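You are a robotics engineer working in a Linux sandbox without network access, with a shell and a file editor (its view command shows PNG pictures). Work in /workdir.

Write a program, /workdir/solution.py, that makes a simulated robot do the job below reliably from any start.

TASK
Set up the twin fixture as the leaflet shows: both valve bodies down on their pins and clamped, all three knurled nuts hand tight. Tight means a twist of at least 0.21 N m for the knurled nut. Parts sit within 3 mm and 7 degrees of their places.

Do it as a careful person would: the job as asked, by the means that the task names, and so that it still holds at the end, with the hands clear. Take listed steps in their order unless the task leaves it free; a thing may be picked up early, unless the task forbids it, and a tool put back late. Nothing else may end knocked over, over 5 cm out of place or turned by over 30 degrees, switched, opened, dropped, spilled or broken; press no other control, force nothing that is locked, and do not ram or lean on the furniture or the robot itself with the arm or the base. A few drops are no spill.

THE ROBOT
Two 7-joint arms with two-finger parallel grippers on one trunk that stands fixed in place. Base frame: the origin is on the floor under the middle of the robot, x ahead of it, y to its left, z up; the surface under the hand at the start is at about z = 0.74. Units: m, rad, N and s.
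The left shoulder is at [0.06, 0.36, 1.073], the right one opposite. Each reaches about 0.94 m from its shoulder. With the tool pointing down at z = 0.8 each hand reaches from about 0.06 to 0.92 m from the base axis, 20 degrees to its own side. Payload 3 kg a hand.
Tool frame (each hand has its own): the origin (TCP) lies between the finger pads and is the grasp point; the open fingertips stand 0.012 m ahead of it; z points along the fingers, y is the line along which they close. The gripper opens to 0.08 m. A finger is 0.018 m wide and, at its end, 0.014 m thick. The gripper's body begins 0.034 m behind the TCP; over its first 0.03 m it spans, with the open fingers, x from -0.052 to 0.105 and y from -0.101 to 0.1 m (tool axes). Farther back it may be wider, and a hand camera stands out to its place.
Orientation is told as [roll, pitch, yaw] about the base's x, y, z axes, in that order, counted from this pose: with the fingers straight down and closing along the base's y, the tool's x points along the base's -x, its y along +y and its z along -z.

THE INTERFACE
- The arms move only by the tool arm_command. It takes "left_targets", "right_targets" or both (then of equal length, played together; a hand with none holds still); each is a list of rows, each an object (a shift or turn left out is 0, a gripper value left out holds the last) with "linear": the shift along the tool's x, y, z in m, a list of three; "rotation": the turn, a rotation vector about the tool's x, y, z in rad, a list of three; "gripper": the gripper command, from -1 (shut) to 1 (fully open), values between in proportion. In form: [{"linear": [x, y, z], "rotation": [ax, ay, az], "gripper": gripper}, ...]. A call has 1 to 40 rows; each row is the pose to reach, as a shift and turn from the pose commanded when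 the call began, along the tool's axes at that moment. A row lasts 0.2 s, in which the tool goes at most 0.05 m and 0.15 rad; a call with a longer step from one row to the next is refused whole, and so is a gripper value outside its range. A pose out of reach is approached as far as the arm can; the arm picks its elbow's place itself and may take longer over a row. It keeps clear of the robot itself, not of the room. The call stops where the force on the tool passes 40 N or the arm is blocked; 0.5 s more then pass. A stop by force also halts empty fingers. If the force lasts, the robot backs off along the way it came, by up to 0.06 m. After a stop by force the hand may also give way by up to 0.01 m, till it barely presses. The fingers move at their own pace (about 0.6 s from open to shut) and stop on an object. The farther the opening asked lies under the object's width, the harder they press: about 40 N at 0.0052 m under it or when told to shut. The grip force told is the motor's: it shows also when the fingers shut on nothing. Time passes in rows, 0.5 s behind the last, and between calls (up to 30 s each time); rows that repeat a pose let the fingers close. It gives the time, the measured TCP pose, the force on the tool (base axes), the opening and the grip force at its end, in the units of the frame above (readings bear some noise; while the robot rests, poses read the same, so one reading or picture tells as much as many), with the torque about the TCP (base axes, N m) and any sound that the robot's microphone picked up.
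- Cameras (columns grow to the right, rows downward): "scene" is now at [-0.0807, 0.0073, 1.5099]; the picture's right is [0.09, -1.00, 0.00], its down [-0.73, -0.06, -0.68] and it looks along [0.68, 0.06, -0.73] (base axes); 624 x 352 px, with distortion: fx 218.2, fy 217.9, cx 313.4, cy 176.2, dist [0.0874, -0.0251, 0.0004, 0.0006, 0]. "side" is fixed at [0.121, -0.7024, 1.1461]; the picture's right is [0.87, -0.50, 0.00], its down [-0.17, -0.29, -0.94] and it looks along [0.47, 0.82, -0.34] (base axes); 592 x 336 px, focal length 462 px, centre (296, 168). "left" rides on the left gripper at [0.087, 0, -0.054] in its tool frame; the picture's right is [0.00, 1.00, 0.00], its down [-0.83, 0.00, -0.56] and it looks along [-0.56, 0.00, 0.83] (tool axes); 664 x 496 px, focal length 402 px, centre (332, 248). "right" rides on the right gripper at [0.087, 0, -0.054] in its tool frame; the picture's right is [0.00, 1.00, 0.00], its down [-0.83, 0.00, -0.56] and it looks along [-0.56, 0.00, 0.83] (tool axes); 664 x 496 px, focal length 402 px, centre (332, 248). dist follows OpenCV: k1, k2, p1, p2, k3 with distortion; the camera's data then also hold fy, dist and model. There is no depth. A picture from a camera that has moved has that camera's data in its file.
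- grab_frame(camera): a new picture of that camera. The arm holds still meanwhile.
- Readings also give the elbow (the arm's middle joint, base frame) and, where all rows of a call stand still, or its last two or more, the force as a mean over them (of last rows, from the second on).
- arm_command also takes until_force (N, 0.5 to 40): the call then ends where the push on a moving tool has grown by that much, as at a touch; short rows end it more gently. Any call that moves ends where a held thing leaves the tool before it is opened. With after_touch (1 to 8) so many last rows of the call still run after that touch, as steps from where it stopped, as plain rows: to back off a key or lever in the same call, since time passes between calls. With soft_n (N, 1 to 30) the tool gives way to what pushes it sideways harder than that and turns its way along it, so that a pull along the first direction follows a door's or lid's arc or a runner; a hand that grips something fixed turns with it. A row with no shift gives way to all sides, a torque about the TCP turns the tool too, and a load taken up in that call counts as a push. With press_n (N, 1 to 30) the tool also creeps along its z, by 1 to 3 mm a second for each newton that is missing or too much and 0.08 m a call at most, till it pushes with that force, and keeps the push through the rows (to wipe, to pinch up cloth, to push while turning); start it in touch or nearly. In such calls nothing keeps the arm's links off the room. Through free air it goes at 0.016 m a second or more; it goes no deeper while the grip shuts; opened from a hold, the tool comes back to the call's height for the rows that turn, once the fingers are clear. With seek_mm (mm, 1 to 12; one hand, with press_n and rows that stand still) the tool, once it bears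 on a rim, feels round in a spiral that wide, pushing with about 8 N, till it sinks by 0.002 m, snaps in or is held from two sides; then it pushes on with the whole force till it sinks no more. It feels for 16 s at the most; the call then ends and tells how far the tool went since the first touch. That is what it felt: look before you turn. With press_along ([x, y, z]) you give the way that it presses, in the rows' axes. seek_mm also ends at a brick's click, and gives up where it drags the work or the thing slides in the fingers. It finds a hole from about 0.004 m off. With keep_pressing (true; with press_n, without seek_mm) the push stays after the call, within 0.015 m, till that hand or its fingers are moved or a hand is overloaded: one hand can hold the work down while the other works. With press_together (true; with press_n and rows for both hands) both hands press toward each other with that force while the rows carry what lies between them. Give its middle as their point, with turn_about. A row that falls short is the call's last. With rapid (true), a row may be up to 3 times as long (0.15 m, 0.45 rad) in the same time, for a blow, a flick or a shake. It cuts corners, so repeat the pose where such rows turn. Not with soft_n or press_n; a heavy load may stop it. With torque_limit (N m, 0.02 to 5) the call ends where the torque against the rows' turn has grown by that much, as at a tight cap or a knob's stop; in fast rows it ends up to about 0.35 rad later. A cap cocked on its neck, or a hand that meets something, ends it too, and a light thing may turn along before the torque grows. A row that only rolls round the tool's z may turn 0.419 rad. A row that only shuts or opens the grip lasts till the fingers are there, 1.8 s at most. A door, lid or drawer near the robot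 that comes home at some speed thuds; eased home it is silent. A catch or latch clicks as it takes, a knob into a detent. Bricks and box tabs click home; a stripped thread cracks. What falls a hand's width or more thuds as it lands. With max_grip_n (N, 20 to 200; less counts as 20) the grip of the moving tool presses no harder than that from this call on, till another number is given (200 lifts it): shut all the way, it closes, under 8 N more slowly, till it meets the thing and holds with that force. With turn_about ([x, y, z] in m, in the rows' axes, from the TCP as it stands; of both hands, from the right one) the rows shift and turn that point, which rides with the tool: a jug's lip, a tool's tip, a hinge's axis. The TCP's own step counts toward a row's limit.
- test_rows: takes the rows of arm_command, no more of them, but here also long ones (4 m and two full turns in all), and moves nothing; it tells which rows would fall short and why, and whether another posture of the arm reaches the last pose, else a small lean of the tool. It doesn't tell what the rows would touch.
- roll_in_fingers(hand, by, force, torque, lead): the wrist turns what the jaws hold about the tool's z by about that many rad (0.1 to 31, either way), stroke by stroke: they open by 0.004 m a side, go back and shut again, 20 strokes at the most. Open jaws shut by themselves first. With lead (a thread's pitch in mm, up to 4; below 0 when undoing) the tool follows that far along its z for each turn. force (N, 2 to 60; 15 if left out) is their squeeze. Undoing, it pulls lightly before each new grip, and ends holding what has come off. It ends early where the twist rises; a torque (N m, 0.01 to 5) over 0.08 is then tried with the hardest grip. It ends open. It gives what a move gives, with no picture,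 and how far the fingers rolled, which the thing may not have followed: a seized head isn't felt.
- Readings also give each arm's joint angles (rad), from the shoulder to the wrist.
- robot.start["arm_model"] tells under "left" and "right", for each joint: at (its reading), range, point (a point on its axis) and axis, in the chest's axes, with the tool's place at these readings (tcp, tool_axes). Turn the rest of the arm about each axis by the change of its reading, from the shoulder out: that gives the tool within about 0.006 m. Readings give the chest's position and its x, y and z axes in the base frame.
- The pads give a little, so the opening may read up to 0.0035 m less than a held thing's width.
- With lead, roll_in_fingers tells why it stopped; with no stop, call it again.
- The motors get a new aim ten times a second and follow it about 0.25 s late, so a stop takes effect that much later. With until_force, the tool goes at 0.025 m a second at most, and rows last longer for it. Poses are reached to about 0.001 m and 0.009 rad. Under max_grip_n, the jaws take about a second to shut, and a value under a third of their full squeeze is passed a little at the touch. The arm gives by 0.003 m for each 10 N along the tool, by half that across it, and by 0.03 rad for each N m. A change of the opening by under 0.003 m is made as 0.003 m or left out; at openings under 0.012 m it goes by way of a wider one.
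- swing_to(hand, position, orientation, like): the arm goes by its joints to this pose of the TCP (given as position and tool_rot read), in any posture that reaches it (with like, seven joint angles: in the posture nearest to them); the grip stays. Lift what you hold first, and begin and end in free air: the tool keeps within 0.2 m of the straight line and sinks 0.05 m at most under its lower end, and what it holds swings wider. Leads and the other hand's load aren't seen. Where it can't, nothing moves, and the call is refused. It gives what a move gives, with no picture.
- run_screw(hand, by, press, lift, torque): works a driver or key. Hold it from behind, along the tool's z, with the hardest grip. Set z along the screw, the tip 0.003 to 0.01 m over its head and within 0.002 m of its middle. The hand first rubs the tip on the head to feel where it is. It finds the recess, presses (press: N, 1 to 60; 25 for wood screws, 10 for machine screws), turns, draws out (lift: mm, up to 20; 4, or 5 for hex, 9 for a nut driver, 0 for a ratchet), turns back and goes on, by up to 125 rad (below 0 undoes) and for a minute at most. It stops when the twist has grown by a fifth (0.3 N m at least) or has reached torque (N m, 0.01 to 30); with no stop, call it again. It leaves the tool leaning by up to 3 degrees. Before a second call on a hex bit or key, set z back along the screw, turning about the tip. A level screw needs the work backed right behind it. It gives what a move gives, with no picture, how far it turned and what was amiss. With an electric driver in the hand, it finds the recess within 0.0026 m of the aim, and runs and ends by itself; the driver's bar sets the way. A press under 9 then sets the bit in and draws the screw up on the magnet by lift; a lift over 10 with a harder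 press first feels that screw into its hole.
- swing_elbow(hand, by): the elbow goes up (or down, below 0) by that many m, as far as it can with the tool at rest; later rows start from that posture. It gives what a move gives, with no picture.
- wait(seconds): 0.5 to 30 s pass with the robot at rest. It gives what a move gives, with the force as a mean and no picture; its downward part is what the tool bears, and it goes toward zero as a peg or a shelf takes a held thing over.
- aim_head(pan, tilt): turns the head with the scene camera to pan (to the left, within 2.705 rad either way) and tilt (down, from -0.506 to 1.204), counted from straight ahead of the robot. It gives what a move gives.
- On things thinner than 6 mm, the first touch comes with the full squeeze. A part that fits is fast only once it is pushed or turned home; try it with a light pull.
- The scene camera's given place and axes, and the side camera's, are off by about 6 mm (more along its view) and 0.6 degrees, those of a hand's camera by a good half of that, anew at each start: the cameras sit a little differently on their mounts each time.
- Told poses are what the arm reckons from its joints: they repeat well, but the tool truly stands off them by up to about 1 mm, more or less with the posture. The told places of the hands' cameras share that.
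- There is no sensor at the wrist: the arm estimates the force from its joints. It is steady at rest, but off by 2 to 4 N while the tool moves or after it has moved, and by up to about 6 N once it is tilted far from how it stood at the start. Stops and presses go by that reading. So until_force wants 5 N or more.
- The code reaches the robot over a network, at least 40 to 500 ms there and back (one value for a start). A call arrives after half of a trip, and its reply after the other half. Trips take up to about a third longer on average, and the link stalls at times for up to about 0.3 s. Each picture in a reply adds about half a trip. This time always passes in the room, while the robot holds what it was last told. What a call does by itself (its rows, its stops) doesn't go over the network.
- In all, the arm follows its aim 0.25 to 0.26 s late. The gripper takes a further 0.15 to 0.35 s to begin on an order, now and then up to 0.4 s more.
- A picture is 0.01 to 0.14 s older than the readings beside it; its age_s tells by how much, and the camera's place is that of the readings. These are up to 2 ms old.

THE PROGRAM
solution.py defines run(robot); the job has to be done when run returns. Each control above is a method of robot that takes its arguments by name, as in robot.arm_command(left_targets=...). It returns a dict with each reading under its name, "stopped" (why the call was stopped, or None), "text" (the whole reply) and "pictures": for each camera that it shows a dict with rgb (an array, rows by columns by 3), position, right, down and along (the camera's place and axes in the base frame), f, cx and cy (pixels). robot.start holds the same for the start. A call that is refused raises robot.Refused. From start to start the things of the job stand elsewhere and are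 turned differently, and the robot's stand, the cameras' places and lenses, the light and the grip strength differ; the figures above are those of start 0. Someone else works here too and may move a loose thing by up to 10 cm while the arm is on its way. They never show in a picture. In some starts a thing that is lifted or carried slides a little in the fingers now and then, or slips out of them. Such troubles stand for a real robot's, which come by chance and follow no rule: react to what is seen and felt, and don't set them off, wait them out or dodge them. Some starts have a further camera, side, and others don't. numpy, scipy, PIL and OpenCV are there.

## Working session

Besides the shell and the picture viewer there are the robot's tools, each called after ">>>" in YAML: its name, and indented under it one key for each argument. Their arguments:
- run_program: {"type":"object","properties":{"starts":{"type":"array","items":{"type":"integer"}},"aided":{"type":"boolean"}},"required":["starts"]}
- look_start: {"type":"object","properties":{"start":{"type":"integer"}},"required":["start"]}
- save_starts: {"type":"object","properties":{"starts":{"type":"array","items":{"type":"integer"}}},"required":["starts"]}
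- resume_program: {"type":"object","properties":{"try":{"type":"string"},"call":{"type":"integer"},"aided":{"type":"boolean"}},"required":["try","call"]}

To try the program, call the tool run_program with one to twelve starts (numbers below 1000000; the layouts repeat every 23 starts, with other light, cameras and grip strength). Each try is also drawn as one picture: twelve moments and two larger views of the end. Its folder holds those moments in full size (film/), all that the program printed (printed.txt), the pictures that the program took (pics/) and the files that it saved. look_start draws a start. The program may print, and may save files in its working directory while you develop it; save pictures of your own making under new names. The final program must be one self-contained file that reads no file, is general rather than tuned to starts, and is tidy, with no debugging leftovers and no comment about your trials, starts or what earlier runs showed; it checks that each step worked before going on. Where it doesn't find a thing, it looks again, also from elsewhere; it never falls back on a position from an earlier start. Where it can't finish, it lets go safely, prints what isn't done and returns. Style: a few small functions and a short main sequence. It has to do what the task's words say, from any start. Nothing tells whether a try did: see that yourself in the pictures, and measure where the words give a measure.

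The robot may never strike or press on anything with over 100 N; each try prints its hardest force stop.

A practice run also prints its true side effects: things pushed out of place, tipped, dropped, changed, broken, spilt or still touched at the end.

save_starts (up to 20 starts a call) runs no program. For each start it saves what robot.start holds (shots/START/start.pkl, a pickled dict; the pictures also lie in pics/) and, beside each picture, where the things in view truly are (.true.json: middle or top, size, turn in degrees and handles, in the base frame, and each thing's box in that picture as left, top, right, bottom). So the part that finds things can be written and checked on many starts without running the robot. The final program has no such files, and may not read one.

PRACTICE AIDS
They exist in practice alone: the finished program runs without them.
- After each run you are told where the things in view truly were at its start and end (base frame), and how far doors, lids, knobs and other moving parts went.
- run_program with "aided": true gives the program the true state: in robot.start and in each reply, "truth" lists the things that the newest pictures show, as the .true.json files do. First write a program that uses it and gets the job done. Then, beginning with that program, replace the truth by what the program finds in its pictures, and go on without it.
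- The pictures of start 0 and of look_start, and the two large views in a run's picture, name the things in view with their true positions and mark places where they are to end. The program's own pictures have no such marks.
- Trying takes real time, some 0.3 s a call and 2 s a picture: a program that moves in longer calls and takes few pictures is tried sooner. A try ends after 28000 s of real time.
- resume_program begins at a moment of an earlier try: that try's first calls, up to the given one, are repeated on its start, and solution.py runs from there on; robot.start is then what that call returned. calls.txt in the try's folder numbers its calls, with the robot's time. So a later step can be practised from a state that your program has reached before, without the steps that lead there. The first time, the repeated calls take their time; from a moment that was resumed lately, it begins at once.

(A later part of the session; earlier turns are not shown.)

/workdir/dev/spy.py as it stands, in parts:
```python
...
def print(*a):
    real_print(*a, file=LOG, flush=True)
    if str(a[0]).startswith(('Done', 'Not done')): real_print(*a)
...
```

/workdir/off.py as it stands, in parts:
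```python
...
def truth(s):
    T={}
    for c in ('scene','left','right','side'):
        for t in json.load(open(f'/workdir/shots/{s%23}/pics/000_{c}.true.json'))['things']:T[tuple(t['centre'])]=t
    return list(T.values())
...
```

>>> run_program:
  starts: [8,12,13,15,18,19,20,22,1,7,3,11]
  aided: true

```text
start 8: the program ran to its end; ended at 1808 s after 681 calls; force stops 0; side effects: none; picture: runs/015_start8/film.png
truly, at the start (base frame, m): locating pin middle [0.588, 0.517, 0.757], turned -103.0 degrees; locating pin middle [0.412, 0.07, 0.757], turned 140.0 degrees; locating pin middle [0.455, -0.057, 0.757], turned 160.0 degrees; locating pin middle [0.716, 0.216, 0.757], turned 43.0 degrees; heel post middle [0.727, 0.128, 0.764], turned -178.0 degrees; valve body middle [0.508, 0.411, 0.75], turned 101.0 degrees; strap clamp middle [0.544, -0.417, 0.746], turned 34.0 degrees; heel post middle [0.712, -0.002, 0.764], turned 172.0 degrees; valve body middle [0.46, 0.252, 0.75], turned -27.0 degrees; strap clamp middle [0.428, -0.283, 0.746], turned -90.0 degrees; bridge clamp middle [0.534, -0.156, 0.748], turned 18.0 degrees; thick washer middle [0.697, -0.187, 0.763], turned -125.0 degrees; thick washer middle [0.662, -0.236, 0.763], turned -125.0 degrees; thick washer middle [0.628, -0.285, 0.763], turned -125.0 degrees; knurled nut middle [0.495, 0.115, 0.749], turned 105.0 degrees; knurled nut middle [0.546, -0.285, 0.749], turned -131.0 degrees
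truly, at the end (base frame, m): locating pin middle [0.59, 0.122, 0.765], turned -120.0 degrees; locating pin middle [0.59, 0.022, 0.765], turned 126.0 degrees; locating pin middle [0.59, -0.022, 0.765], turned 180.0 degrees; locating pin middle [0.59, 0.078, 0.765], turned 29.0 degrees; heel post middle [0.59, 0.184, 0.772], turned 124.0 degrees; valve body middle [0.591, 0.1, 0.78], turned 90.0 degrees; strap clamp middle [0.59, -0.06, 0.796], turned 90.0 degrees; heel post middle [0.59, -0.084, 0.772], turned -129.0 degrees; valve body middle [0.59, -0.001, 0.78], turned -90.0 degrees; strap clamp middle [0.59, 0.161, 0.796], turned -89.0 degrees; bridge clamp middle [0.591, 0.049, 0.793], turned 90.0 degrees; thick washer middle [0.59, 0.049, 0.804], turned -141.0 degrees; thick washer middle [0.591, -0.055, 0.804], turned -96.0 degrees; knurled nut middle [0.59, 0.154, 0.816], turned 104.0 degrees; knurled nut middle [0.59, -0.054, 0.816], turned -31.0 degrees; knurled nut middle [0.59, 0.05, 0.816], turned -55.0 degrees
Done: all parts are seated and the nuts are tight.

start 12: the program ran to its end; ended at 1444 s after 478 calls; force stops 0; side effects: none; picture: runs/015_start12/film.png
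truly, at the start (base frame, m): locating pin middle [0.718, 0.335, 0.757], turned 29.0 degrees; locating pin middle [0.647, 0.17, 0.757], turned -32.0 degrees; locating pin middle [0.475, 0.169, 0.757], turned -80.0 degrees; locating pin middle [0.761, 0.466, 0.757], turned 13.0 degrees; heel post middle [0.651, 0.013, 0.764], turned -122.0 degrees; valve body middle [0.357, 0.218, 0.75], turned 103.0 degrees; strap clamp middle [0.49, -0.201, 0.746], turned 7.0 degrees; heel post middle [0.676, 0.328, 0.764], turned -137.0 degrees; valve body middle [0.363, 0.399, 0.75], turned 78.0 degrees; strap clamp middle [0.356, -0.216, 0.746], turned 55.0 degrees; bridge clamp middle [0.349, -0.089, 0.748], turned 113.0 degrees; thick washer middle [0.662, -0.223, 0.763], turned -101.0 degrees; thick washer middle [0.651, -0.281, 0.763], turned -101.0 degrees; thick washer middle [0.639, -0.34, 0.763], turned -101.0 degrees; knurled nut middle [0.432, 0.034, 0.749], turned 17.0 degrees; knurled nut middle [0.421, -0.033, 0.749], turned 107.0 degrees
truly, at the end (base frame, m): locating pin middle [0.54, 0.078, 0.765], turned -17.0 degrees; locating pin middle [0.54, 0.022, 0.765], turned -77.0 degrees; locating pin middle [0.54, -0.022, 0.765], turned -106.0 degrees; locating pin middle [0.54, 0.122, 0.765], turned -22.0 degrees; heel post middle [0.54, -0.084, 0.772], turned -61.0 degrees; valve body middle [0.541, 0.0, 0.78], turned 90.0 degrees; strap clamp middle [0.54, 0.161, 0.796], turned -90.0 degrees; heel post middle [0.54, 0.184, 0.772], turned -167.0 degrees; valve body middle [0.54, 0.1, 0.78], turned 90.0 degrees; strap clamp middle [0.541, -0.06, 0.796], turned 90.0 degrees; bridge clamp middle [0.54, 0.05, 0.793], turned 91.0 degrees; thick washer middle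 [0.54, 0.153, 0.804], turned -39.0 degrees; thick washer middle [0.54, 0.049, 0.804], turned -146.0 degrees; thick washer middle [0.541, -0.054, 0.804], turned -116.0 degrees; knurled nut middle [0.54, 0.154, 0.816], turned -4.0 degrees; knurled nut middle [0.54, 0.05, 0.816], turned 165.0 degrees
Done: all parts are seated and the nuts are tight.

start 13: the program ran to its end; ended at 1454 s after 532 calls; force stops 0; side effects: none; picture: runs/015_start13/film.png
truly, at the start (base frame, m): locating pin middle [0.662, 0.206, 0.749], turned 158.0 degrees; locating pin middle [0.426, 0.212, 0.757], turned 81.0 degrees; locating pin middle [0.687, 0.081, 0.757], turned -30.0 degrees; locating pin middle [0.711, 0.254, 0.757], turned 71.0 degrees; heel post middle [0.463, 0.183, 0.764], turned 28.0 degrees; valve body middle [0.485, 0.337, 0.75], turned 150.0 degrees; strap clamp middle [0.43, -0.018, 0.746], turned -15.0 degrees; heel post middle [0.559, 0.225, 0.764], turned -38.0 degrees; valve body middle [0.448, 0.08, 0.75], turned -43.0 degrees; strap clamp middle [0.478, -0.212, 0.746], turned -79.0 degrees; bridge clamp middle [0.697, -0.139, 0.748], turned 3.0 degrees; thick washer middle [0.627, -0.317, 0.763], turned -78.0 degrees; thick washer middle [0.639, -0.376, 0.763], turned -78.0 degrees; thick washer middle [0.651, -0.434, 0.763], turned -78.0 degrees; knurled nut middle [0.849, -0.388, 0.749], turned 99.0 degrees; knurled nut middle [0.718, -0.231, 0.749], turned -84.0 degrees
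truly, at the end (base frame, m): locating pin middle [0.59, 0.072, 0.765], turned -164.0 degrees; locating pin middle [0.59, -0.028, 0.765], turned 46.0 degrees; locating pin middle [0.59, -0.072, 0.765], turned -1.0 degrees; locating pin middle [0.59, 0.028, 0.765], turned -179.0 degrees; heel post middle [0.59, -0.134, 0.772], turned 12.0 degrees; valve body middle [0.59, 0.051, 0.78], turned 90.0 degrees; strap clamp middle [0.591, 0.112, 0.796], turned -90.0 degrees; heel post middle [0.59, 0.134, 0.772], turned -56.0 degrees; valve body middle [0.59, -0.051, 0.78], turned -90.0 degrees; strap clamp middle [0.59, -0.111, 0.796], turned 91.0 degrees; bridge clamp middle [0.59, 0.001, 0.793], turned -90.0 degrees; thick washer middle [0.59, 0.103, 0.804], turned -49.0 degrees; thick washer middle [0.59, -0.001, 0.804], turned -47.0 degrees; thick washer middle [0.59, -0.105, 0.804], turned -35.0 degrees; knurled nut middle [0.59, 0.0, 0.816], turned 168.0 degrees; knurled nut middle [0.59, 0.104, 0.816], turned -18.0 degrees
Done: all parts are seated and the nuts are tight.

start 15: the program ran to its end; ended at 1217 s after 463 calls; force stops 0; side effects: none; picture: runs/015_start15/film.png
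truly, at the start (base frame, m): locating pin middle [0.675, 0.497, 0.757], turned 43.0 degrees; locating pin middle [0.415, 0.087, 0.757], turned -151.0 degrees; locating pin middle [0.406, 0.135, 0.757], turned -82.0 degrees; locating pin middle [0.713, 0.2, 0.757], turned -21.0 degrees; heel post middle [0.542, 0.228, 0.764], turned 175.0 degrees; valve body middle [0.759, 0.351, 0.75], turned 151.0 degrees; strap clamp middle [0.48, 0.073, 0.746], turned -65.0 degrees; heel post middle [0.451, 0.532, 0.764], turned 25.0 degrees; valve body middle [0.482, 0.363, 0.75], turned 36.0 degrees; strap clamp middle [0.423, -0.018, 0.746], turned -150.0 degrees; bridge clamp middle [0.668, -0.477, 0.748], turned -99.0 degrees; thick washer middle [0.721, -0.093, 0.763], turned -123.0 degrees; thick washer middle [0.688, -0.144, 0.763], turned -123.0 degrees; thick washer middle [0.656, -0.194, 0.763], turned -123.0 degrees; knurled nut middle [0.501, -0.175, 0.749], turned 29.0 degrees; knurled nut middle [0.742, -0.303, 0.749], turned -22.0 degrees
truly, at the end (base frame, m): locating pin middle [0.59, 0.122, 0.765], turned 14.0 degrees; locating pin middle [0.59, -0.022, 0.765], turned -136.0 degrees; locating pin middle [0.59, 0.022, 0.765], turned -127.0 degrees; locating pin middle [0.59, 0.078, 0.765], turned -67.0 degrees; heel post middle [0.59, -0.084, 0.773], turned -169.0 degrees; valve body middle [0.59, 0.0, 0.78], turned 90.0 degrees; strap clamp middle [0.59, 0.161, 0.796], turned -90.0 degrees; heel post middle [0.59, 0.184, 0.772], turned -36.0 degrees; valve body middle [0.591, 0.101, 0.78], turned -90.0 degrees; strap clamp middle [0.589, -0.062, 0.796], turned 91.0 degrees; bridge clamp middle [0.59, 0.049, 0.793], turned -90.0 degrees; thick washer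 middle [0.59, 0.049, 0.804], turned -32.0 degrees; thick washer middle [0.59, -0.054, 0.804], turned 177.0 degrees; knurled nut middle [0.59, 0.154, 0.816], turned 92.0 degrees; knurled nut middle [0.59, 0.05, 0.816], turned 18.0 degrees; knurled nut middle [0.59, -0.054, 0.816], turned -115.0 degrees
Done: all parts are seated and the nuts are tight.

start 18: the program ran to its end; ended at 656 s after 312 calls; force stops 0; side effects: none; picture: runs/015_start18/film.png
truly, at the start (base frame, m): locating pin middle [0.603, 0.443, 0.757], turned -7.0 degrees; locating pin middle [0.745, 0.345, 0.763], turned -128.0 degrees; locating pin middle [0.76, 0.097, 0.757], turned 118.0 degrees; locating pin middle [0.474, 0.174, 0.757], turned 106.0 degrees; heel post middle [0.861, 0.237, 0.764], turned -7.0 degrees; valve body middle [0.467, 0.085, 0.75], turned 82.0 degrees; strap clamp middle [0.549, -0.334, 0.746], turned -26.0 degrees; heel post middle [0.769, 0.432, 0.764], turned 111.0 degrees; valve body middle [0.747, -0.034, 0.75], turned -177.0 degrees; strap clamp middle [0.44, -0.373, 0.746], turned 96.0 degrees; bridge clamp middle [0.449, -0.232, 0.748], turned -84.0 degrees; thick washer middle [0.651, -0.263, 0.763], turned -70.0 degrees; thick washer middle [0.672, -0.319, 0.763], turned -70.0 degrees; thick washer middle [0.693, -0.375, 0.763], turned -70.0 degrees; knurled nut middle [0.573, -0.213, 0.749], turned -162.0 degrees; knurled nut middle [0.76, -0.122, 0.749], turned -81.0 degrees
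truly, at the end (base frame, m): locating pin middle [0.64, 0.028, 0.765], turned -68.0 degrees; locating pin middle [0.743, 0.345, 0.763], turned -128.0 degrees; locating pin middle [0.64, -0.072, 0.765], turned 54.0 degrees; locating pin middle [0.64, -0.028, 0.765], turned 91.0 degrees; heel post middle [0.861, 0.237, 0.764], turned -7.0 degrees; valve body middle [0.467, 0.085, 0.75], turned 82.0 degrees; strap clamp middle [0.549, -0.334, 0.746], turned -26.0 degrees; heel post middle [0.769, 0.432, 0.764], turned 111.0 degrees; valve body middle [0.747, -0.034, 0.75], turned -177.0 degrees; strap clamp middle [0.44, -0.373, 0.746], turned 96.0 degrees; bridge clamp middle [0.449, -0.232, 0.748], turned -84.0 degrees; thick washer middle [0.651, -0.263, 0.763], turned -70.0 degrees; thick washer middle [0.672, -0.319, 0.763], turned -70.0 degrees; thick washer middle [0.693, -0.375, 0.763], turned -70.0 degrees; knurled nut middle [0.573, -0.213, 0.749], turned -162.0 degrees; knurled nut middle [0.76, -0.122, 0.749], turned -81.0 degrees
Not done, still to be seated: locating pin, valve body, valve body, heel post, heel post, bridge clamp, strap clamp, strap clamp, washer, washer, washer, knurled nut, knurled nut, knurled nut

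start 19: the program ran to its end; ended at 1404 s after 541 calls; force stops 0; side effects: none; picture: runs/015_start19/film.png
truly, at the start (base frame, m): locating pin middle [0.593, 0.448, 0.757], turned -179.0 degrees; locating pin middle [0.467, 0.422, 0.757], turned 79.0 degrees; locating pin middle [0.629, 0.491, 0.757], turned 107.0 degrees; locating pin middle [0.784, 0.052, 0.757], turned -15.0 degrees; heel post middle [0.819, 0.346, 0.764], turned -113.0 degrees; valve body middle [0.534, 0.151, 0.75], turned 162.0 degrees; strap clamp middle [0.784, -0.078, 0.746], turned -133.0 degrees; heel post middle [0.673, 0.59, 0.764], turned -83.0 degrees; valve body middle [0.577, 0.253, 0.75], turned 21.0 degrees; strap clamp middle [0.526, -0.258, 0.746], turned -8.0 degrees; bridge clamp middle [0.518, 0.053, 0.748], turned 63.0 degrees; thick washer middle [0.788, -0.183, 0.763], turned -80.0 degrees; thick washer middle [0.798, -0.242, 0.763], turned -80.0 degrees; thick washer middle [0.809, -0.301, 0.763], turned -80.0 degrees; knurled nut middle [0.577, 0.038, 0.749], turned -19.0 degrees; knurled nut middle [0.63, -0.175, 0.749], turned -162.0 degrees
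truly, at the end (base frame, m): locating pin middle [0.69, 0.128, 0.765], turned 105.0 degrees; locating pin middle [0.69, 0.072, 0.765], turned 46.0 degrees; locating pin middle [0.69, 0.172, 0.765], turned -17.0 degrees; locating pin middle [0.69, 0.028, 0.765], turned 75.0 degrees; heel post middle [0.69, -0.034, 0.772], turned -98.0 degrees; valve body middle [0.69, 0.049, 0.78], turned 90.0 degrees; strap clamp middle [0.691, 0.211, 0.796], turned -90.0 degrees; heel post middle [0.69, 0.234, 0.772], turned 25.0 degrees; valve body middle [0.69, 0.15, 0.78], turned -90.0 degrees; strap clamp middle [0.691, -0.011, 0.796], turned 90.0 degrees; bridge clamp middle [0.69, 0.1, 0.793], turned 90.0 degrees; thick washer middle [0.69, 0.204, 0.804], turned -77.0 degrees; thick washer middle [0.69, 0.099, 0.804], turned -46.0 degrees; thick washer middle [0.69, -0.004, 0.804], turned 9.0 degrees; knurled nut middle [0.69, 0.204, 0.816], turned -10.0 degrees; knurled nut middle [0.69, 0.1, 0.816], turned -134.0 degrees
Done: all parts are seated and the nuts are tight.

start 20: the program ran to its end; ended at 1502 s after 557 calls; force stops 0; side effects: none; picture: runs/015_start20/film.png
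truly, at the start (base frame, m): locating pin middle [0.633, 0.442, 0.757], turned 80.0 degrees; locating pin middle [0.762, 0.063, 0.757], turned -53.0 degrees; locating pin middle [0.588, 0.344, 0.757], turned -29.0 degrees; locating pin middle [0.753, 0.186, 0.757], turned -129.0 degrees; heel post middle [0.53, 0.125, 0.764], turned 96.0 degrees; valve body middle [0.471, 0.208, 0.75], turned 135.0 degrees; strap clamp middle [0.521, -0.037, 0.746], turned 23.0 degrees; heel post middle [0.459, 0.285, 0.764], turned -32.0 degrees; valve body middle [0.459, 0.032, 0.75], turned -177.0 degrees; strap clamp middle [0.491, -0.306, 0.746], turned 32.0 degrees; bridge clamp middle [0.748, -0.033, 0.748], turned 39.0 degrees; thick washer middle [0.817, -0.245, 0.763], turned -105.0 degrees; thick washer middle [0.802, -0.303, 0.763], turned -105.0 degrees; thick washer middle [0.787, -0.362, 0.763], turned -105.0 degrees; knurled nut middle [0.63, -0.301, 0.749], turned 68.0 degrees; knurled nut middle [0.504, -0.39, 0.749], turned 161.0 degrees
truly, at the end (base frame, m): locating pin middle [0.64, 0.072, 0.765], turned -12.0 degrees; locating pin middle [0.64, -0.072, 0.765], turned -113.0 degrees; locating pin middle [0.64, 0.028, 0.765], turned -45.0 degrees; locating pin middle [0.64, -0.028, 0.765], turned -159.0 degrees; heel post middle [0.64, -0.134, 0.772], turned 65.0 degrees; valve body middle [0.641, 0.05, 0.78], turned 90.0 degrees; strap clamp middle [0.641, 0.11, 0.796], turned -90.0 degrees; heel post middle [0.64, 0.134, 0.772], turned -48.0 degrees; valve body middle [0.64, -0.05, 0.78], turned -90.0 degrees; strap clamp middle [0.64, -0.111, 0.796], turned 90.0 degrees; bridge clamp middle [0.639, 0.001, 0.793], turned 91.0 degrees; thick washer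 middle [0.64, 0.103, 0.804], turned -91.0 degrees; thick washer middle [0.639, 0.0, 0.804], turned -61.0 degrees; thick washer middle [0.64, -0.105, 0.804], turned -63.0 degrees; knurled nut middle [0.64, -0.104, 0.816], turned 116.0 degrees; knurled nut middle [0.64, 0.104, 0.816], turned -115.0 degrees
Done: all parts are seated and the nuts are tight.

start 22: the program ran to its end; ended at 1301 s after 518 calls; force stops 0; side effects: none; picture: runs/015_start22/film.png
truly, at the start (base frame, m): locating pin middle [0.514, 0.217, 0.757], turned -10.0 degrees; locating pin middle [0.525, 0.167, 0.757], turned -65.0 degrees; locating pin middle [0.477, 0.374, 0.757], turned 19.0 degrees; locating pin middle [0.816, 0.256, 0.757], turned -163.0 degrees; heel post middle [0.527, 0.095, 0.764], turned -140.0 degrees; valve body middle [0.468, 0.295, 0.75], turned -124.0 degrees; strap clamp middle [0.53, -0.444, 0.746], turned -126.0 degrees; heel post middle [0.475, 0.0, 0.764], turned -65.0 degrees; valve body middle [0.465, 0.077, 0.75], turned -86.0 degrees; strap clamp middle [0.696, -0.463, 0.746], turned 79.0 degrees; bridge clamp middle [0.409, -0.294, 0.748], turned -127.0 degrees; thick washer middle [0.663, -0.254, 0.763], turned -90.0 degrees; thick washer middle [0.663, -0.314, 0.763], turned -90.0 degrees; thick washer middle [0.663, -0.374, 0.763], turned -90.0 degrees; knurled nut middle [0.595, -0.209, 0.749], turned -105.0 degrees; knurled nut middle [0.706, -0.09, 0.749], turned 83.0 degrees
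truly, at the end (base frame, m): locating pin middle [0.59, -0.028, 0.765], turned -9.0 degrees; locating pin middle [0.59, -0.072, 0.765], turned -88.0 degrees; locating pin middle [0.59, 0.072, 0.765], turned 19.0 degrees; locating pin middle [0.59, 0.028, 0.765], turned 166.0 degrees; heel post middle [0.59, 0.134, 0.772], turned -168.0 degrees; valve body middle [0.591, 0.05, 0.78], turned -90.0 degrees; strap clamp middle [0.59, 0.111, 0.796], turned -90.0 degrees; heel post middle [0.59, -0.134, 0.772], turned -18.0 degrees; valve body middle [0.59, -0.05, 0.78], turned -90.0 degrees; strap clamp middle [0.59, -0.111, 0.796], turned 91.0 degrees; bridge clamp middle [0.591, 0.001, 0.793], turned -90.0 degrees; thick washer middle [0.589, -0.105, 0.804], turned -105.0 degrees; knurled nut middle [0.59, -0.104, 0.816], turned -111.0 degrees; knurled nut middle [0.59, 0.104, 0.816], turned -157.0 degrees; knurled nut middle [0.59, 0.0, 0.816], turned -19.0 degrees
Done: all parts are seated and the nuts are tight.

start 1: the program ran to its end; ended at 1781 s after 669 calls; force stops 0; side effects: none; picture: runs/015_start1/film.png
truly, at the start (base frame, m): locating pin middle [0.499, 0.024, 0.757], turned -21.0 degrees; locating pin middle [0.648, 0.312, 0.757], turned 35.0 degrees; locating pin middle [0.829, 0.36, 0.757], turned 142.0 degrees; locating pin middle [0.716, 0.467, 0.757], turned -138.0 degrees; heel post middle [0.634, 0.234, 0.764], turned -127.0 degrees; valve body middle [0.562, 0.373, 0.75], turned 56.0 degrees; strap clamp middle [0.552, 0.048, 0.746], turned -71.0 degrees; heel post middle [0.837, -0.099, 0.764], turned 59.0 degrees; valve body middle [0.562, 0.229, 0.75], turned -108.0 degrees; strap clamp middle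 [0.627, -0.39, 0.746], turned -125.0 degrees; bridge clamp middle [0.826, -0.302, 0.748], turned -43.0 degrees; thick washer middle [0.744, -0.284, 0.763], turned -86.0 degrees; thick washer middle [0.748, -0.344, 0.763], turned -86.0 degrees; thick washer middle [0.752, -0.404, 0.763], turned -86.0 degrees; knurled nut middle [0.553, -0.035, 0.749], turned 78.0 degrees; knurled nut middle [0.591, -0.098, 0.749], turned -163.0 degrees
truly, at the end (base frame, m): locating pin middle [0.69, 0.028, 0.765], turned 46.0 degrees; locating pin middle [0.69, -0.072, 0.765], turned 5.0 degrees; locating pin middle [0.69, 0.072, 0.765], turned -47.0 degrees; locating pin middle [0.69, -0.028, 0.765], turned 155.0 degrees; heel post middle [0.69, 0.134, 0.772], turned -109.0 degrees; valve body middle [0.69, 0.05, 0.78], turned 90.0 degrees; strap clamp middle [0.69, 0.11, 0.796], turned -90.0 degrees; heel post middle [0.69, -0.134, 0.772], turned 87.0 degrees; valve body middle [0.69, -0.05, 0.78], turned -90.0 degrees; strap clamp middle [0.689, -0.111, 0.796], turned 90.0 degrees; bridge clamp middle [0.69, -0.001, 0.793], turned -90.0 degrees; thick washer middle [0.69, 0.104, 0.804], turned -41.0 degrees; thick washer middle [0.69, -0.001, 0.804], turned -43.0 degrees; knurled nut middle [0.69, 0.104, 0.816], turned 110.0 degrees; knurled nut middle [0.69, 0.0, 0.816], turned -64.0 degrees; knurled nut middle [0.69, -0.104, 0.816], turned -56.0 degrees
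Done: all parts are seated and the nuts are tight.

start 7: the program ran to its end; ended at 1359 s after 490 calls; force stops 0; side effects: none; picture: runs/015_start7/film.png
truly, at the start (base frame, m): locating pin middle [0.562, 0.437, 0.757], turned 114.0 degrees; locating pin middle [0.516, 0.505, 0.757], turned 126.0 degrees; locating pin middle [0.769, 0.303, 0.757], turned 61.0 degrees; locating pin middle [0.543, 0.158, 0.749], turned -87.0 degrees; heel post middle [0.78, 0.499, 0.764], turned -142.0 degrees; valve body middle [0.488, 0.342, 0.75], turned 59.0 degrees; strap clamp middle [0.551, -0.088, 0.746], turned -142.0 degrees; heel post middle [0.775, 0.181, 0.764], turned -159.0 degrees; valve body middle [0.566, 0.635, 0.75], turned 136.0 degrees; strap clamp middle [0.679, -0.194, 0.746], turned -108.0 degrees; bridge clamp middle [0.596, -0.371, 0.748], turned -147.0 degrees; thick washer middle [0.758, 0.015, 0.763], turned -87.0 degrees; thick washer middle [0.761, -0.045, 0.763], turned -87.0 degrees; thick washer middle [0.764, -0.105, 0.763], turned -87.0 degrees; knurled nut middle [0.548, -0.219, 0.749], turned -127.0 degrees; knurled nut middle [0.511, -0.008, 0.749], turned 153.0 degrees
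truly, at the end (base frame, m): locating pin middle [0.64, 0.122, 0.765], turned 69.0 degrees; locating pin middle [0.64, 0.178, 0.765], turned 51.0 degrees; locating pin middle [0.64, 0.078, 0.765], turned 14.0 degrees; locating pin middle [0.64, 0.222, 0.765], turned 155.0 degrees; heel post middle [0.64, 0.284, 0.772], turned 165.0 degrees; valve body middle [0.64, 0.099, 0.78], turned 90.0 degrees; strap clamp middle [0.64, 0.04, 0.796], turned 91.0 degrees; heel post middle [0.64, 0.016, 0.772], turned 175.0 degrees; valve body middle [0.641, 0.2, 0.78], turned 90.0 degrees; strap clamp middle [0.64, 0.261, 0.796], turned -90.0 degrees; bridge clamp middle [0.641, 0.15, 0.793], turned -90.0 degrees; thick washer middle [0.64, 0.15, 0.804], turned -149.0 degrees; thick washer middle [0.64, 0.254, 0.804], turned -147.0 degrees; thick washer middle [0.639, 0.045, 0.804], turned -44.0 degrees; knurled nut middle [0.64, 0.046, 0.816], turned -78.0 degrees; knurled nut middle [0.64, 0.254, 0.816], turned -89.0 degrees
Done: all parts are seated and the nuts are tight.

start 3: the program ran to its end; ended at 1484 s after 689 calls; force stops 0; side effects: none; picture: runs/015_start3/film.png
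truly, at the start (base frame, m): locating pin middle [0.51, 0.284, 0.749], turned 89.0 degrees; locating pin middle [0.432, 0.403, 0.757], turned -5.0 degrees; locating pin middle [0.771, 0.496, 0.757], turned -5.0 degrees; locating pin middle [0.432, 0.294, 0.757], turned 10.0 degrees; heel post middle [0.454, 0.235, 0.764], turned 6.0 degrees; valve body middle [0.445, 0.664, 0.75], turned -165.0 degrees; strap clamp middle [0.541, -0.038, 0.746], turned -33.0 degrees; heel post middle [0.542, 0.618, 0.764], turned 75.0 degrees; valve body middle [0.43, 0.153, 0.75], turned 166.0 degrees; strap clamp middle [0.426, 0.001, 0.746], turned -131.0 degrees; bridge clamp middle [0.51, -0.141, 0.748], turned -167.0 degrees; thick washer middle [0.783, -0.073, 0.763], turned -122.0 degrees; thick washer middle [0.751, -0.124, 0.763], turned -122.0 degrees; thick washer middle [0.72, -0.175, 0.763], turned -122.0 degrees; knurled nut middle [0.438, -0.268, 0.749], turned -90.0 degrees; knurled nut middle [0.735, -0.272, 0.749], turned 54.0 degrees
truly, at the end (base frame, m): locating pin middle [0.59, 0.272, 0.765], turned -171.0 degrees; locating pin middle [0.59, 0.172, 0.765], turned -22.0 degrees; locating pin middle [0.59, 0.228, 0.765], turned 9.0 degrees; locating pin middle [0.59, 0.128, 0.765], turned -52.0 degrees; heel post middle [0.59, 0.066, 0.772], turned -8.0 degrees; valve body middle [0.59, 0.251, 0.78], turned 90.0 degrees; strap clamp middle [0.59, 0.089, 0.796], turned 91.0 degrees; heel post middle [0.59, 0.334, 0.772], turned 14.0 degrees; valve body middle [0.59, 0.15, 0.78], turned 89.0 degrees; strap clamp middle [0.59, 0.311, 0.796], turned -90.0 degrees; bridge clamp middle [0.59, 0.2, 0.793], turned -90.0 degrees; thick washer middle [0.59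, 0.2, 0.804], turned 161.0 degrees; thick washer middle [0.589, 0.096, 0.804], turned -15.0 degrees; knurled nut middle [0.59, 0.2, 0.816], turned -4.0 degrees; knurled nut middle [0.59, 0.096, 0.816], turned 110.0 degrees; knurled nut middle [0.59, 0.304, 0.816], turned 4.0 degrees
Done: all parts are seated and the nuts are tight.

start 11: the program ran to its end; ended at 1223 s after 482 calls; force stops 0; side effects: none; picture: runs/015_start11/film.png
truly, at the start (base frame, m): locating pin middle [0.712, 0.304, 0.757], turned 53.0 degrees; locating pin middle [0.64, 0.337, 0.749], turned 113.0 degrees; locating pin middle [0.785, 0.01, 0.757], turned -120.0 degrees; locating pin middle [0.547, 0.442, 0.757], turned 171.0 degrees; heel post middle [0.803, 0.222, 0.764], turned -37.0 degrees; valve body middle [0.572, 0.201, 0.75], turned -69.0 degrees; strap clamp middle [0.527, -0.078, 0.746], turned 121.0 degrees; heel post middle [0.801, 0.442, 0.764], turned 17.0 degrees; valve body middle [0.789, 0.14, 0.75], turned -131.0 degrees; strap clamp middle [0.592, -0.175, 0.746], turned 135.0 degrees; bridge clamp middle [0.498, 0.13, 0.748], turned -92.0 degrees; thick washer middle [0.838, -0.147, 0.763], turned -96.0 degrees; thick washer middle [0.832, -0.207, 0.763], turned -96.0 degrees; thick washer middle [0.825, -0.267, 0.763], turned -96.0 degrees; knurled nut middle [0.749, -0.236, 0.749], turned 81.0 degrees; knurled nut middle [0.599, -0.323, 0.749], turned -122.0 degrees
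truly, at the end (base frame, m): locating pin middle [0.69, 0.072, 0.765], turned 38.0 degrees; locating pin middle [0.69, 0.172, 0.765], turned -93.0 degrees; locating pin middle [0.69, 0.028, 0.765], turned -136.0 degrees; locating pin middle [0.69, 0.128, 0.765], turned 111.0 degrees; heel post middle [0.69, -0.034, 0.772], turned 8.0 degrees; valve body middle [0.69, 0.15, 0.78], turned -90.0 degrees; strap clamp middle [0.69, 0.211, 0.796], turned -89.0 degrees; heel post middle [0.69, 0.234, 0.772], turned -14.0 degrees; valve body middle [0.69, 0.049, 0.78], turned -90.0 degrees; strap clamp middle [0.691, -0.011, 0.796], turned 90.0 degrees; bridge clamp middle [0.69, 0.1, 0.793], turned -90.0 degrees; thick washer middle [0.69, 0.204, 0.804], turned -67.0 degrees; thick washer middle [0.69, 0.099, 0.804], turned 12.0 degrees; thick washer middle [0.69, -0.004, 0.804], turned 18.0 degrees; knurled nut middle [0.69, 0.204, 0.816], turned -115.0 degrees; knurled nut middle [0.69, 0.1, 0.816], turned -73.0 degrees
Done: all parts are seated and the nuts are tight.
```

```bash
cd /workdir; for d in runs/015_*; do echo $d; grep -E "PROBE" $d/log.txt | sed -E 's/^#[0-9]+ t[0-9]+ +PROBE //; s/, / /g; s/\.0//g' | cut -c1-330; done
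```

```text
runs/015_start1
yaw -56
open- [0 8 9 7 8 3 -3 2 1 3 8 5 -1 2 7] [] 
open+ [12 16 4 2 1 -3 5 2 -4 -1 14 8 1 -1 1] [] 
force 30
shut- [2 -19 -29 -22 -33 -27 -24 -22 -4 -15 -20 -6 -21 -10 3] [-54 -47 -40 -33 -26] [88 88 88 88 88 88 88 88 88 88 88 88 88 88 88]
shut+ [31 19 15 25 29 36 34 38 44 39 41 42 49 45 48 43 53 43 39 35 30 25 11 20 18 4 2 8 31 54 46 49 34 39 37 24] [-33 -39 -46 -52 -58 -60 -61 -61 -61 -62 -63 -63] [88 88 88 88 88 88 88 88 88 88 88 88 88 88 88 88 90 92 94 94 94 96 94 94 94 92 90 88 88 88 90 92 94 94 94 94]
open+ [-3 1 9 7 9 -2 3 3 -2 5 12 -10 4 8 12 -3 -3 -9 -2 11 6 5 7 -1 4 6 11 13 4 13 -3 12 12 10 9 4] [] 
runs/015_start11
yaw 22
open- [20 14 7 11 14 12 10 13 7 3 7 -5 11 -1 -1] [] 
open+ [17 13 -1 0 10 6 2 -1 6 8 6 3 12 6 -1] [] 
force 21.1
shut- [-25 -15 -16 -4 -1 -5 -5 3 5 -2 -11 -8 -17 -19 -16] [23 None None 27 33] [92 96 96 96 96 96 92 92 89 89 89 86 86 86 86]
shut+ [22 32 42 30 33 12 47 32 38 16 26 28 21 30 23 19 6 19 -3 -1 12 30 27 30 32 29 22 14 21 16 19 6 7 -1 11 34] [28 None None 15 15 15 15 14 13 13 13 None] [89 86 86 86 86 86 86 86 86 89 92 92 96 96 96 96 96 92 92 89 89 89 89 89 92 92 96 96 96 96 96 92 92 89 86 89]
open+ [6 4 6 3 12 -3 13 5 12 4 4 2 6 5 7 10 4 14 10 2 -2 -2 -4 4 -8 2 8 3 1 3 1 4 7 -4 9 14] [] 
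runs/015_start12
yaw -166
open- [9 10 0 4 2 8 5 2 -8 8 3 9 2 1 5] [] 
open+ [-8 3 -3 3 5 11 10 3 -6 9 -6 7 3 7 -5] [] 
force 43.7
shut- [-28 1 -8 -9 -16 -9 -3 -17 -20 -9 -20 -16 -12 -21 -15] [-159 -153 -146 -139 -132] [93 93 93 93 93 93 93 93 93 93 93 93 93 93 93]
shut+ [3 15 12 27 17 20 27 30 20 16 28 22 24 27 21 36 31 43 36 32 27 18 1 20 36 46 36 42 44 41 48 51 36 41 44 45] [-139 -145 -152 -159 -165 -171 -172 -172 -177 177 171 165] [93 93 93 93 93 93 93 93 93 93 93 93 93 93 93 93 93 93 93 93 93 89 89 89 89 89 85 85 85 85 85 85 85 89 89 89]
open+ [-6 -4 0 -3 8 -14 -5 -2 -9 -13 -12 -11 -6 -2 -1 -6 -8 -5 -5 -7 3 -9 -5 4 -1 2 17 0 -3 6 -3 8 -7 6 -7 -3] [] 
runs/015_start13
yaw -174
open- [14 8 2 7 5 2 0 9 6 1 0 1 -2 -5 2] [] 
open+ [5 4 5 9 10 7 6 7 11 7 15 10 5 -2 1] [] 
force 42.6
shut- [3 -3 -24 -24 -9 -14 -19 -7 -6 -11 4 -3 -1 3 -4] [-174 -167 -161 -153 -147] [88 85 85 85 85 85 85 85 85 85 85 85 85 85 85]
shut+ [25 17 17 26 28 31 33 35 34 30 48 49 48 56 48 53 50 50 58 52 51 47 44 41 45 34 22 27 20 8 -5 -3 29 48 55 62] [-153 -159 -165 -171 -177 176 171 170 170 169 169 168] [85 85 85 85 85 85 85 85 85 85 85 85 85 85 85 85 85 85 85 88 88 88 91 91 94 94 94 94 91 91 88 88 88 88 88 88]
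open+ [-5 -6 -11 -9 -3 -3 -8 -6 -11 -5 2 -4 0 1 1 -3 -2 -1 -7 -10 -9 -3 -2 -1 -7 -2 -1 6 3 3 7 1 4 4 4 2] [] 
runs/015_start15
yaw -100
open- [-5 -4 -3 -11 -7 -16 -8 -6 3 -18 -16 -7 4 -7 -12] [] 
open+ [-31 -12 -3 -13 -10 4 -10 -4 -15 -10 5 -2 -9 -11 -20] [] 
force 44.1
shut- [-37 -37 -49 -36 -44 -32 -27 -12 -19 -14 -31 -23 -15 -27 -29] [-93 -87 -80 -73 -66] [93 93 93 93 93 93 93 93 93 93 93 93 93 93 93]
shut+ [8 -9 -2 -16 11 10 3 -11 -9 -1 13 15 4 5 15 27 26 39 30 28 44 42 38 57 59 42 43 48 27 38 20 6 2 6 -5 -7] [-73 -78 -78 -83 -90 -96 -102 -108 -113 -115 -115 -115] [93 93 93 93 93 93 90 88 86 86 86 86 86 86 86 86 86 86 86 86 86 86 86 86 86 86 88 88 90 90 93 93 93 93 90 90]
open+ [0 -7 3 1 -3 -18 -17 -8 -1 -3 -2 7 -4 1 2 -22 -9 -1 -18 -10 -3 -3 -1 -15 -11 -12 -16 -4 -11 7 1 -23 -4 -15 -10 -7] [] 
runs/015_start18
runs/015_start19
yaw -95
open- [14 16 5 8 8 -8 14 6 14 11 -17 2 16 -1 -1] [] 
open+ [8 9 15 12 0 0 -5 -3 -6 4 0 -8 1 2 -4] [] 
force 40
shut- [-5 -21 -25 -6 -8 -15 -3 -12 -19 -11 -18 -5 -1 -3 13] [-88 -81 -74 -67 -60] [88 88 88 88 86 86 86 86 86 86 86 86 86 86 86]
shut+ [21 12 31 39 19 31 26 34 33 15 30 26 34 33 26 34 40 38 45 51 30 29 44 48 29 29 51 48 52 42 30 54 40 37 61 44] [-64 -71 -77 -84 -90 -97 -103 -110 -116 -122 -128 -134] [86 86 86 86 86 86 86 86 86 86 86 86 86 86 86 86 86 86 86 86 86 86 86 86 86 86 86 86 86 86 86 86 86 86 86 86]
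open+ [6 11 -5 6 11 12 7 7 -3 3 11 13 28 12 -7 17 16 4 20 -2 -3 4 5 14 13 11 5 -4 3 9 7 2 11 5 8 12] [] 
runs/015_start20
yaw 130
open- [-10 -5 -1 5 3 3 -7 3 9 10 10 -2 7 7 10] [] 
open+ [16 13 6 6 0 3 -10 2 9 1 10 8 -9 -9 -3] [] 
force 44.6
shut- [-12 -6 12 -16 -33 -51 -42 -29 -25 -26 -28 -15 -20 -13 -19] [131 133 139 146 153] [91 88 88 85 85 85 85 85 85 85 85 85 85 85 85]
shut+ [29 35 41 35 20 28 32 28 28 37 34 44 61 52 57 50 68 32 41 26 27 44 19 30 21 14 -4 18 28 59 59 49 32 34 13 38] [148 142 136 129 123 120 119 119 119 118 117 116] [85 85 85 85 85 85 85 85 85 85 85 85 85 85 85 85 88 88 91 91 94 94 94 94 91 91 88 85 85 85 88 88 91 91 94 94]
open+ [-1 -7 -4 -1 4 9 -5 -8 -5 5 2 2 -10 -10 -5 8 -2 -1 -1 -6 0 -5 -10 -8 15 12 6 -12 -12 -7 5 -3 8 3 -9 -7] [] 
runs/015_start22
yaw -95
open- [-17 -12 -2 -6 -12 -17 -8 -14 -16 -7 -2 -1 -6 -9 -2] [] 
open+ [1 -23 -10 -22 -20 -13 -8 -14 -3 -9 -27 -14 -19 -10 -10] [] 
force 36.6
shut- [-22 -19 1 -26 -37 -44 -34 -37 -50 -24 -35 -22 -24 -26 1] [-95 -92 -85 -78 -71] [90 90 87 87 87 87 87 87 87 87 87 87 87 87 87]
shut+ [32 29 35 34 29 25 37 37 39 35 38 24 23 20 21 24 38 44 42 30 41 30 27 33 16 -1 -7 8 12 35 39 52 44 46 38 23] [-77 -84 -90 -97 -102 -107 -108 -108 -109 -109 -110 -111] [87 87 87 87 87 87 87 87 87 87 87 87 87 87 87 87 87 87 90 90 94 94 94 94 94 90 90 90 87 87 87 87 90 90 94 94]
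open+ [-14 -22 -27 -17 -14 -14 -1 -1 6 -9 -16 -14 -4 -30 -18 -16 -17 -4 -12 3 -4 -5 -22 -9 -6 -9 -27 -8 -9 -20 -24 -5 -8 -10 -16 -28] [] 
runs/015_start3
yaw 110
open- [-13 -18 -14 -17 -18 -17 -6 -7 2 -4 -7 -14 -25 -18 -22] [] 
open+ [-21 -14 -14 -15 -10 -12 -12 -15 -20 -14 -12 -17 -17 -23 -18] [] 
force 32.3
shut- [-45 -49 -43 -29 -28 -19 -30 -15 -13 -44 -68 -58 -54 -58 -48] [111 112 112 116 122] [94 94 94 94 94 93 91 90 86 86 86 86 86 86 86]
shut+ [7 12 29 29 36 23 17 28 16 14 13 2 0 -6 -7 -12 -13 12 22 26 14 15 14 15 12 10 3 1 3 -12 -5 18 33 26 17 16] [119 115 114 114 114 114 112 112 112 112 111 110] [86 86 86 86 88 90 91 93 94 94 94 94 94 93 91 90 86 86 86 90 91 93 94 94 94 94 94 93 91 90 86 86 86 90 91 91]
open+ [-12 -14 -17 -19 -11 -14 -16 -15 -19 -18 -22 -23 -13 -21 -19 -19 -15 -10 -14 -11 -12 -5 -12 -12 -13 -12 -21 -15 -15 -14 -16 -3 -12 -13 -7 -13] [] 
runs/015_start7
yaw -67
open- [5 12 4 7 2 -3 -8 -4 -6 -1 -5 -12 -9 -9 -5] [] 
open+ [-5 -1 -16 -16 -20 -17 -12 3 9 11 9 11 9 9 2] [] 
force 28.2
shut- [-25 -19 -10 -22 -28 -14 -19 -18 -2 -7 -7 -8 -7 -12 0] [-60 -54 -47 -40 -33] [92 92 92 92 92 92 92 92 92 92 92 92 92 92 92]
shut+ [11 5 1 23 25 28 31 23 4 14 19 27 31 30 18 48 55 55 50 36 37 33 34 31 32 37 38 42 47 36 21 18 18 6 -5 28] [-34 -40 -46 -53 -59 -66 -72 -76 -77 -77 -77 -78] [92 89 89 89 89 89 89 89 89 89 89 89 89 89 89 89 89 89 89 89 89 89 89 89 92 92 92 96 96 96 96 92 92 89 89 89]
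open+ [13 10 22 18 21 18 15 11 2 -1 -6 -8 -1 4 -1 14 5 8 9 8 9 15 13 7 -7 3 -2 -4 7 11 6 0 2 9 -4 1] [] 
runs/015_start8
yaw -31
open- [-11 -17 -12 -16 -11 -17 -11 -12 -9 -5 -11 -12 -10 -13 -19] [] 
open+ [-16 -16 -9 -1 -12 -11 -12 -17 -15 -15 -11 -14 -20 -11 -7] [] 
force 27.4
shut- [-48 -24 -26 -30 -24 -17 -8 -10 -14 -9 0 1 -8 -34 -25] [-31 -30 -30 -30 -29] [88 93 93 94 95 95 95 95 94 93 91 88 88 88 90]
shut+ [3 23 39 39 32 31 13 8 14 15 13 6 0 2 18 37 31 19 3 7 3 14 13 5 -6 -3 -11 1 31 36 19 16 16 7 15 12] [-29 -30 -30 -30 -30 -30 -30 -30 -30 -31 -31 -31] [88 88 88 91 93 94 95 95 95 95 94 93 91 88 88 88 90 93 94 95 95 95 95 95 94 93 90 88 88 88 91 93 94 95 95 95]
open+ [-3 2 0 -3 1 3 -2 3 -1 -15 -8 -11 -15 -14 -16 -18 -6 -1 0 -2 0 -5 1 4 5 2 7 15 10 7 -1 -9 -1 -7 -11 -8] [] 
```

```bash
cd /workdir && python3 brief.py runs/015_start18 | grep -v "seated False" | cut -c1-300 | head -50; python3 - <<'EOF'
from off import *
for s in range(23):
    print(s,[(t['name'][:6],t['centre'],t.get('tilt')) for t in truth(s) if ('pin' in t['name'] and abs(t['centre'][2]-.757)>.0015 and abs(t['centre'][2]-.749)>.0015) or t.get('tilt',0) not in(0,90,None)])
EOF
```

```text
===== runs/015_start18
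#35 t67 survey [639.6 0. 760.2 0. leaflet 20 [('loca', 4), ('valv', 2), ('heel', 2), ('brid', 1), ('stra', 2), ('wash', 3), ('knur', 3)]
#62 t153 locating pin left c0.6 w8 (0.746,0.348,0.037) y-44 p-0 st0.605 w0.0 -> (0.640,0.028,0.045) y-75 p-0 st0.585 w-0.0
#64 t159 located [ 1.1 -6.6 0. ] 0.0deg sc 0.65 loose 15 true [(([-2.4, 3.2, 5.8]), -128.0, 0)]
locating pin: the grip missed
#75 t179 search -> False [(([603.8, 443.2, 757.2]), 0.93, 1), (([745.4, 345.9, 757.2]), 1.0, 1)] TRUE [([0.603, 0.443, 0.757], 0), ([0.744, 0.344, 0.763], 0), ([0.64, -0.072, 0.765], 0), ([0.64, -0.028, 0.765], 0)]
#88 t207 locating pin left c1.0 w8 (0.746,0.345,0.037) y-61 p5 st0.613 w-0.3 -> (0.640,0.072,0.045) y-45 p5 st0.582 w0.5
#90 t212 located [ 0.3 -4.8 0. ] 0.0deg sc 0.68 loose 14 true [(([-1.7, 2.9, 5.8]), -128.0, 0)]
locating pin: the grip missed
#101 t232 search -> False [(([745. , 345.5, 757.2]), 1.0, 1)] TRUE [([0.64, 0.028, 0.765], 0), ([0.744, 0.344, 0.763], 0), ([0.64, -0.072, 0.765], 0), ([0.64, -0.028, 0.765], 0)]
#102 t232 locating pin left c1.1 w8 (0.745,0.345,0.037) y-76 p5 st0.609 w-0.5 -> (0.639,0.072,0.045) y-135 p5 st0.560 w-1.1
#104 t237 located [-0.9 -5.6 0. ] 0.0deg sc 0.61 loose 14 true [(([-0.1, 4.1, 5.8]), -128.0, 0)]
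locating pin: the grip missed
#115 t258 search -> False [(([744.5, 345.5, 757.2]), 1.0, 1)] TRUE [([0.64, 0.028, 0.765], 0), ([0.743, 0.344, 0.763], 0), ([0.64, -0.072, 0.765], 0), ([0.64, -0.028, 0.765], 0)]
#116 t258 locating pin left c1.6 w8 (0.746,0.345,0.037) y-30 p10 st0.635 w0.3 -> (0.640,0.071,0.045) y-90 p10 st0.582 w-0.3
locating pin: the grip missed
#129 t283 search -> False [(([744.4, 345.6, 757.2]), 1.0, 1)] TRUE [([0.64, 0.028, 0.765], 0), ([0.743, 0.344, 0.763], 0), ([0.64, -0.072, 0.765], 0), ([0.64, -0.028, 0.765], 0)]
#130 t283 locating pin left c1.8 w8 (0.744,0.346,0.037) y15 p-0 st0.603 w1.1 -> (0.640,0.072,0.045) y-75 p-0 st0.565 w-0.1
locating pin: the grip missed
#143 t308 search -> False [(([744.5, 345.2, 757.2]), 1.0, 1)] TRUE [([0.64, 0.028, 0.765], 0), ([0.743, 0.344, 0.763], 0), ([0.64, -0.072, 0.765], 0), ([0.64, -0.028, 0.765], 0)]
#144 t308 locating pin left c1.8 w8 (0.745,0.345,0.037) y-90 p-0 st0.603 w-0.8 -> (0.640,0.072,0.045) y-105 p-0 st0.565 w-0.6
#146 t312 located [-1.9 -6.1 0. ] 0.0deg sc 0.66 loose 14 true [(([0.3, 4.8, 5.8]), -128.0, 0)]
locating pin: the grip missed
#157 t334 search -> False [(([744.4, 345.2, 757.2]), 1.0, 1)] TRUE [([0.64, 0.028, 0.765], 0), ([0.743, 0.344, 0.763], 0), ([0.64, -0.072, 0.765], 0), ([0.64, -0.028, 0.765], 0)]
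#158 t334 locating pin left c2.2 w8 (0.744,0.345,0.037) y-106 p-0 st0.603 w-1.0 -> (0.640,0.072,0.045) y-60 p-0 st0.565 w0.2
#160 t339 located [-3.4 -5.3 0. ] 0.0deg sc 0.69 loose 14 true [(([2. , 4. , 5.8]), -128.0, 0)]
locating pin: the grip missed
#171 t360 search -> False [(([744.8, 345.2, 757.2]), 1.0, 1)] TRUE [([0.64, 0.028, 0.765], 0), ([0.743, 0.344, 0.763], 0), ([0.64, -0.072, 0.765], 0), ([0.64, -0.028, 0.765], 0)]
#172 t360 locating pin left c2.2 w8 (0.745,0.345,0.037) y30 p-0 st0.604 w1.3 -> (0.640,0.072,0.045) y-120 p-0 st0.565 w-0.8
locating pin: the grip missed
#185 t386 search -> False [(([745. , 344.8, 757.2]), 0.99, 1)] TRUE [([0.64, 0.028, 0.765], 0), ([0.744, 0.344, 0.763], 0), ([0.64, -0.072, 0.765], 0), ([0.64, -0.028, 0.765], 0)]
#186 t386 locating pin left c2.5 w8 (0.744,0.345,0.037) y0 p-5 st0.587 w0.8 -> (0.639,0.072,0.045) y45 p-5 st0.560 w2.0
locating pin: the grip missed
#199 t412 search -> False [(([744.8, 344.9, 757.2]), 0.99, 1)] TRUE [([0.64, 0.028, 0.765], 0), ([0.744, 0.344, 0.763], 0), ([0.64, -0.072, 0.765], 0), ([0.64, -0.028, 0.765], 0)]
#200 t412 locating pin left c2.7 w8 (0.744,0.345,0.037) y-15 p-5 st0.587 w0.6 -> (0.640,0.073,0.045) y-90 p-5 st0.558 w-0.3
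locating pin: the grip missed
#213 t439 search -> False [(([745.1, 345.2, 757.2]), 1.0, 1)] TRUE [([0.64, 0.028, 0.765], 0), ([0.744, 0.344, 0.763], 0), ([0.64, -0.072, 0.765], 0), ([0.64, -0.028, 0.765], 0)]
#214 t439 locating pin left c3.0 w8 (0.745,0.345,0.037) y45 p-0 st0.604 w1.6 -> (0.640,0.072,0.045) y75 p-0 st0.565 w2.6
locating pin: the grip missed
#227 t465 search -> False [(([744.7, 345.3, 757.2]), 0.99, 1)] TRUE [([0.64, 0.028, 0.765], 0), ([0.744, 0.344, 0.763], 0), ([0.64, -0.072, 0.765], 0), ([0.64, -0.028, 0.765], 0)]
#228 t465 locating pin left c3.3 w8 (0.744,0.346,0.037) y-30 p-5 st0.589 w0.3 -> (0.639,0.072,0.045) y60 p-5 st0.564 w2.3
locating pin: the grip missed
#241 t492 search -> False [(([745.1, 345.5, 757.2]), 1.0, 1)] TRUE [([0.64, 0.028, 0.765], 0), ([0.744, 0.344, 0.763], 0), ([0.64, -0.072, 0.765], 0), ([0.64, -0.028, 0.765], 0)]
#242 t492 locating pin left c3.4 w8 (0.745,0.345,0.037) y-134 p5 st0.592 w-1.5 -> (0.640,0.072,0.045) y-30 p5 st0.583 w0.7
#244 t498 located [-5. -3.6 0. ] 0.0deg sc 0.81 loose 14 true [(([3.8, 2. , 5.8]), -128.0, 0)]
locating pin: the grip missed
#255 t520 search -> False [(([744.8, 345.9, 757.2]), 1.0, 1)] TRUE [([0.64, 0.028, 0.765], 0), ([0.743, 0.345, 0.763], 0), ([0.64, -0.072, 0.765], 0), ([0.64, -0.028, 0.765], 0)]
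#256 t520 locating pin STOPOVER left c2.9 w8 (0.745,0.346,0.037) y-121 p-0 st0.604 w-1.3 -> (0.480,0.200,0.037) y-60 p-0 st0.372 w0.1
#258 t529 located [-4.4 -5. 0. ] 0.0deg sc 0.71 loose 14 true [(([2.6, 4.1, 5.8]), -127.0, 0)]
locating pin: the grip missed
0 []
1 []
2 []
3 []
4 []
5 []
6 []
7 []
8 []
9 []
10 []
11 []
12 []
13 []
14 []
15 []
16 []
17 []
18 [('locati', [0.745, 0.345, 0.763], 0)]
19 []
20 []
21 []
22 []
```

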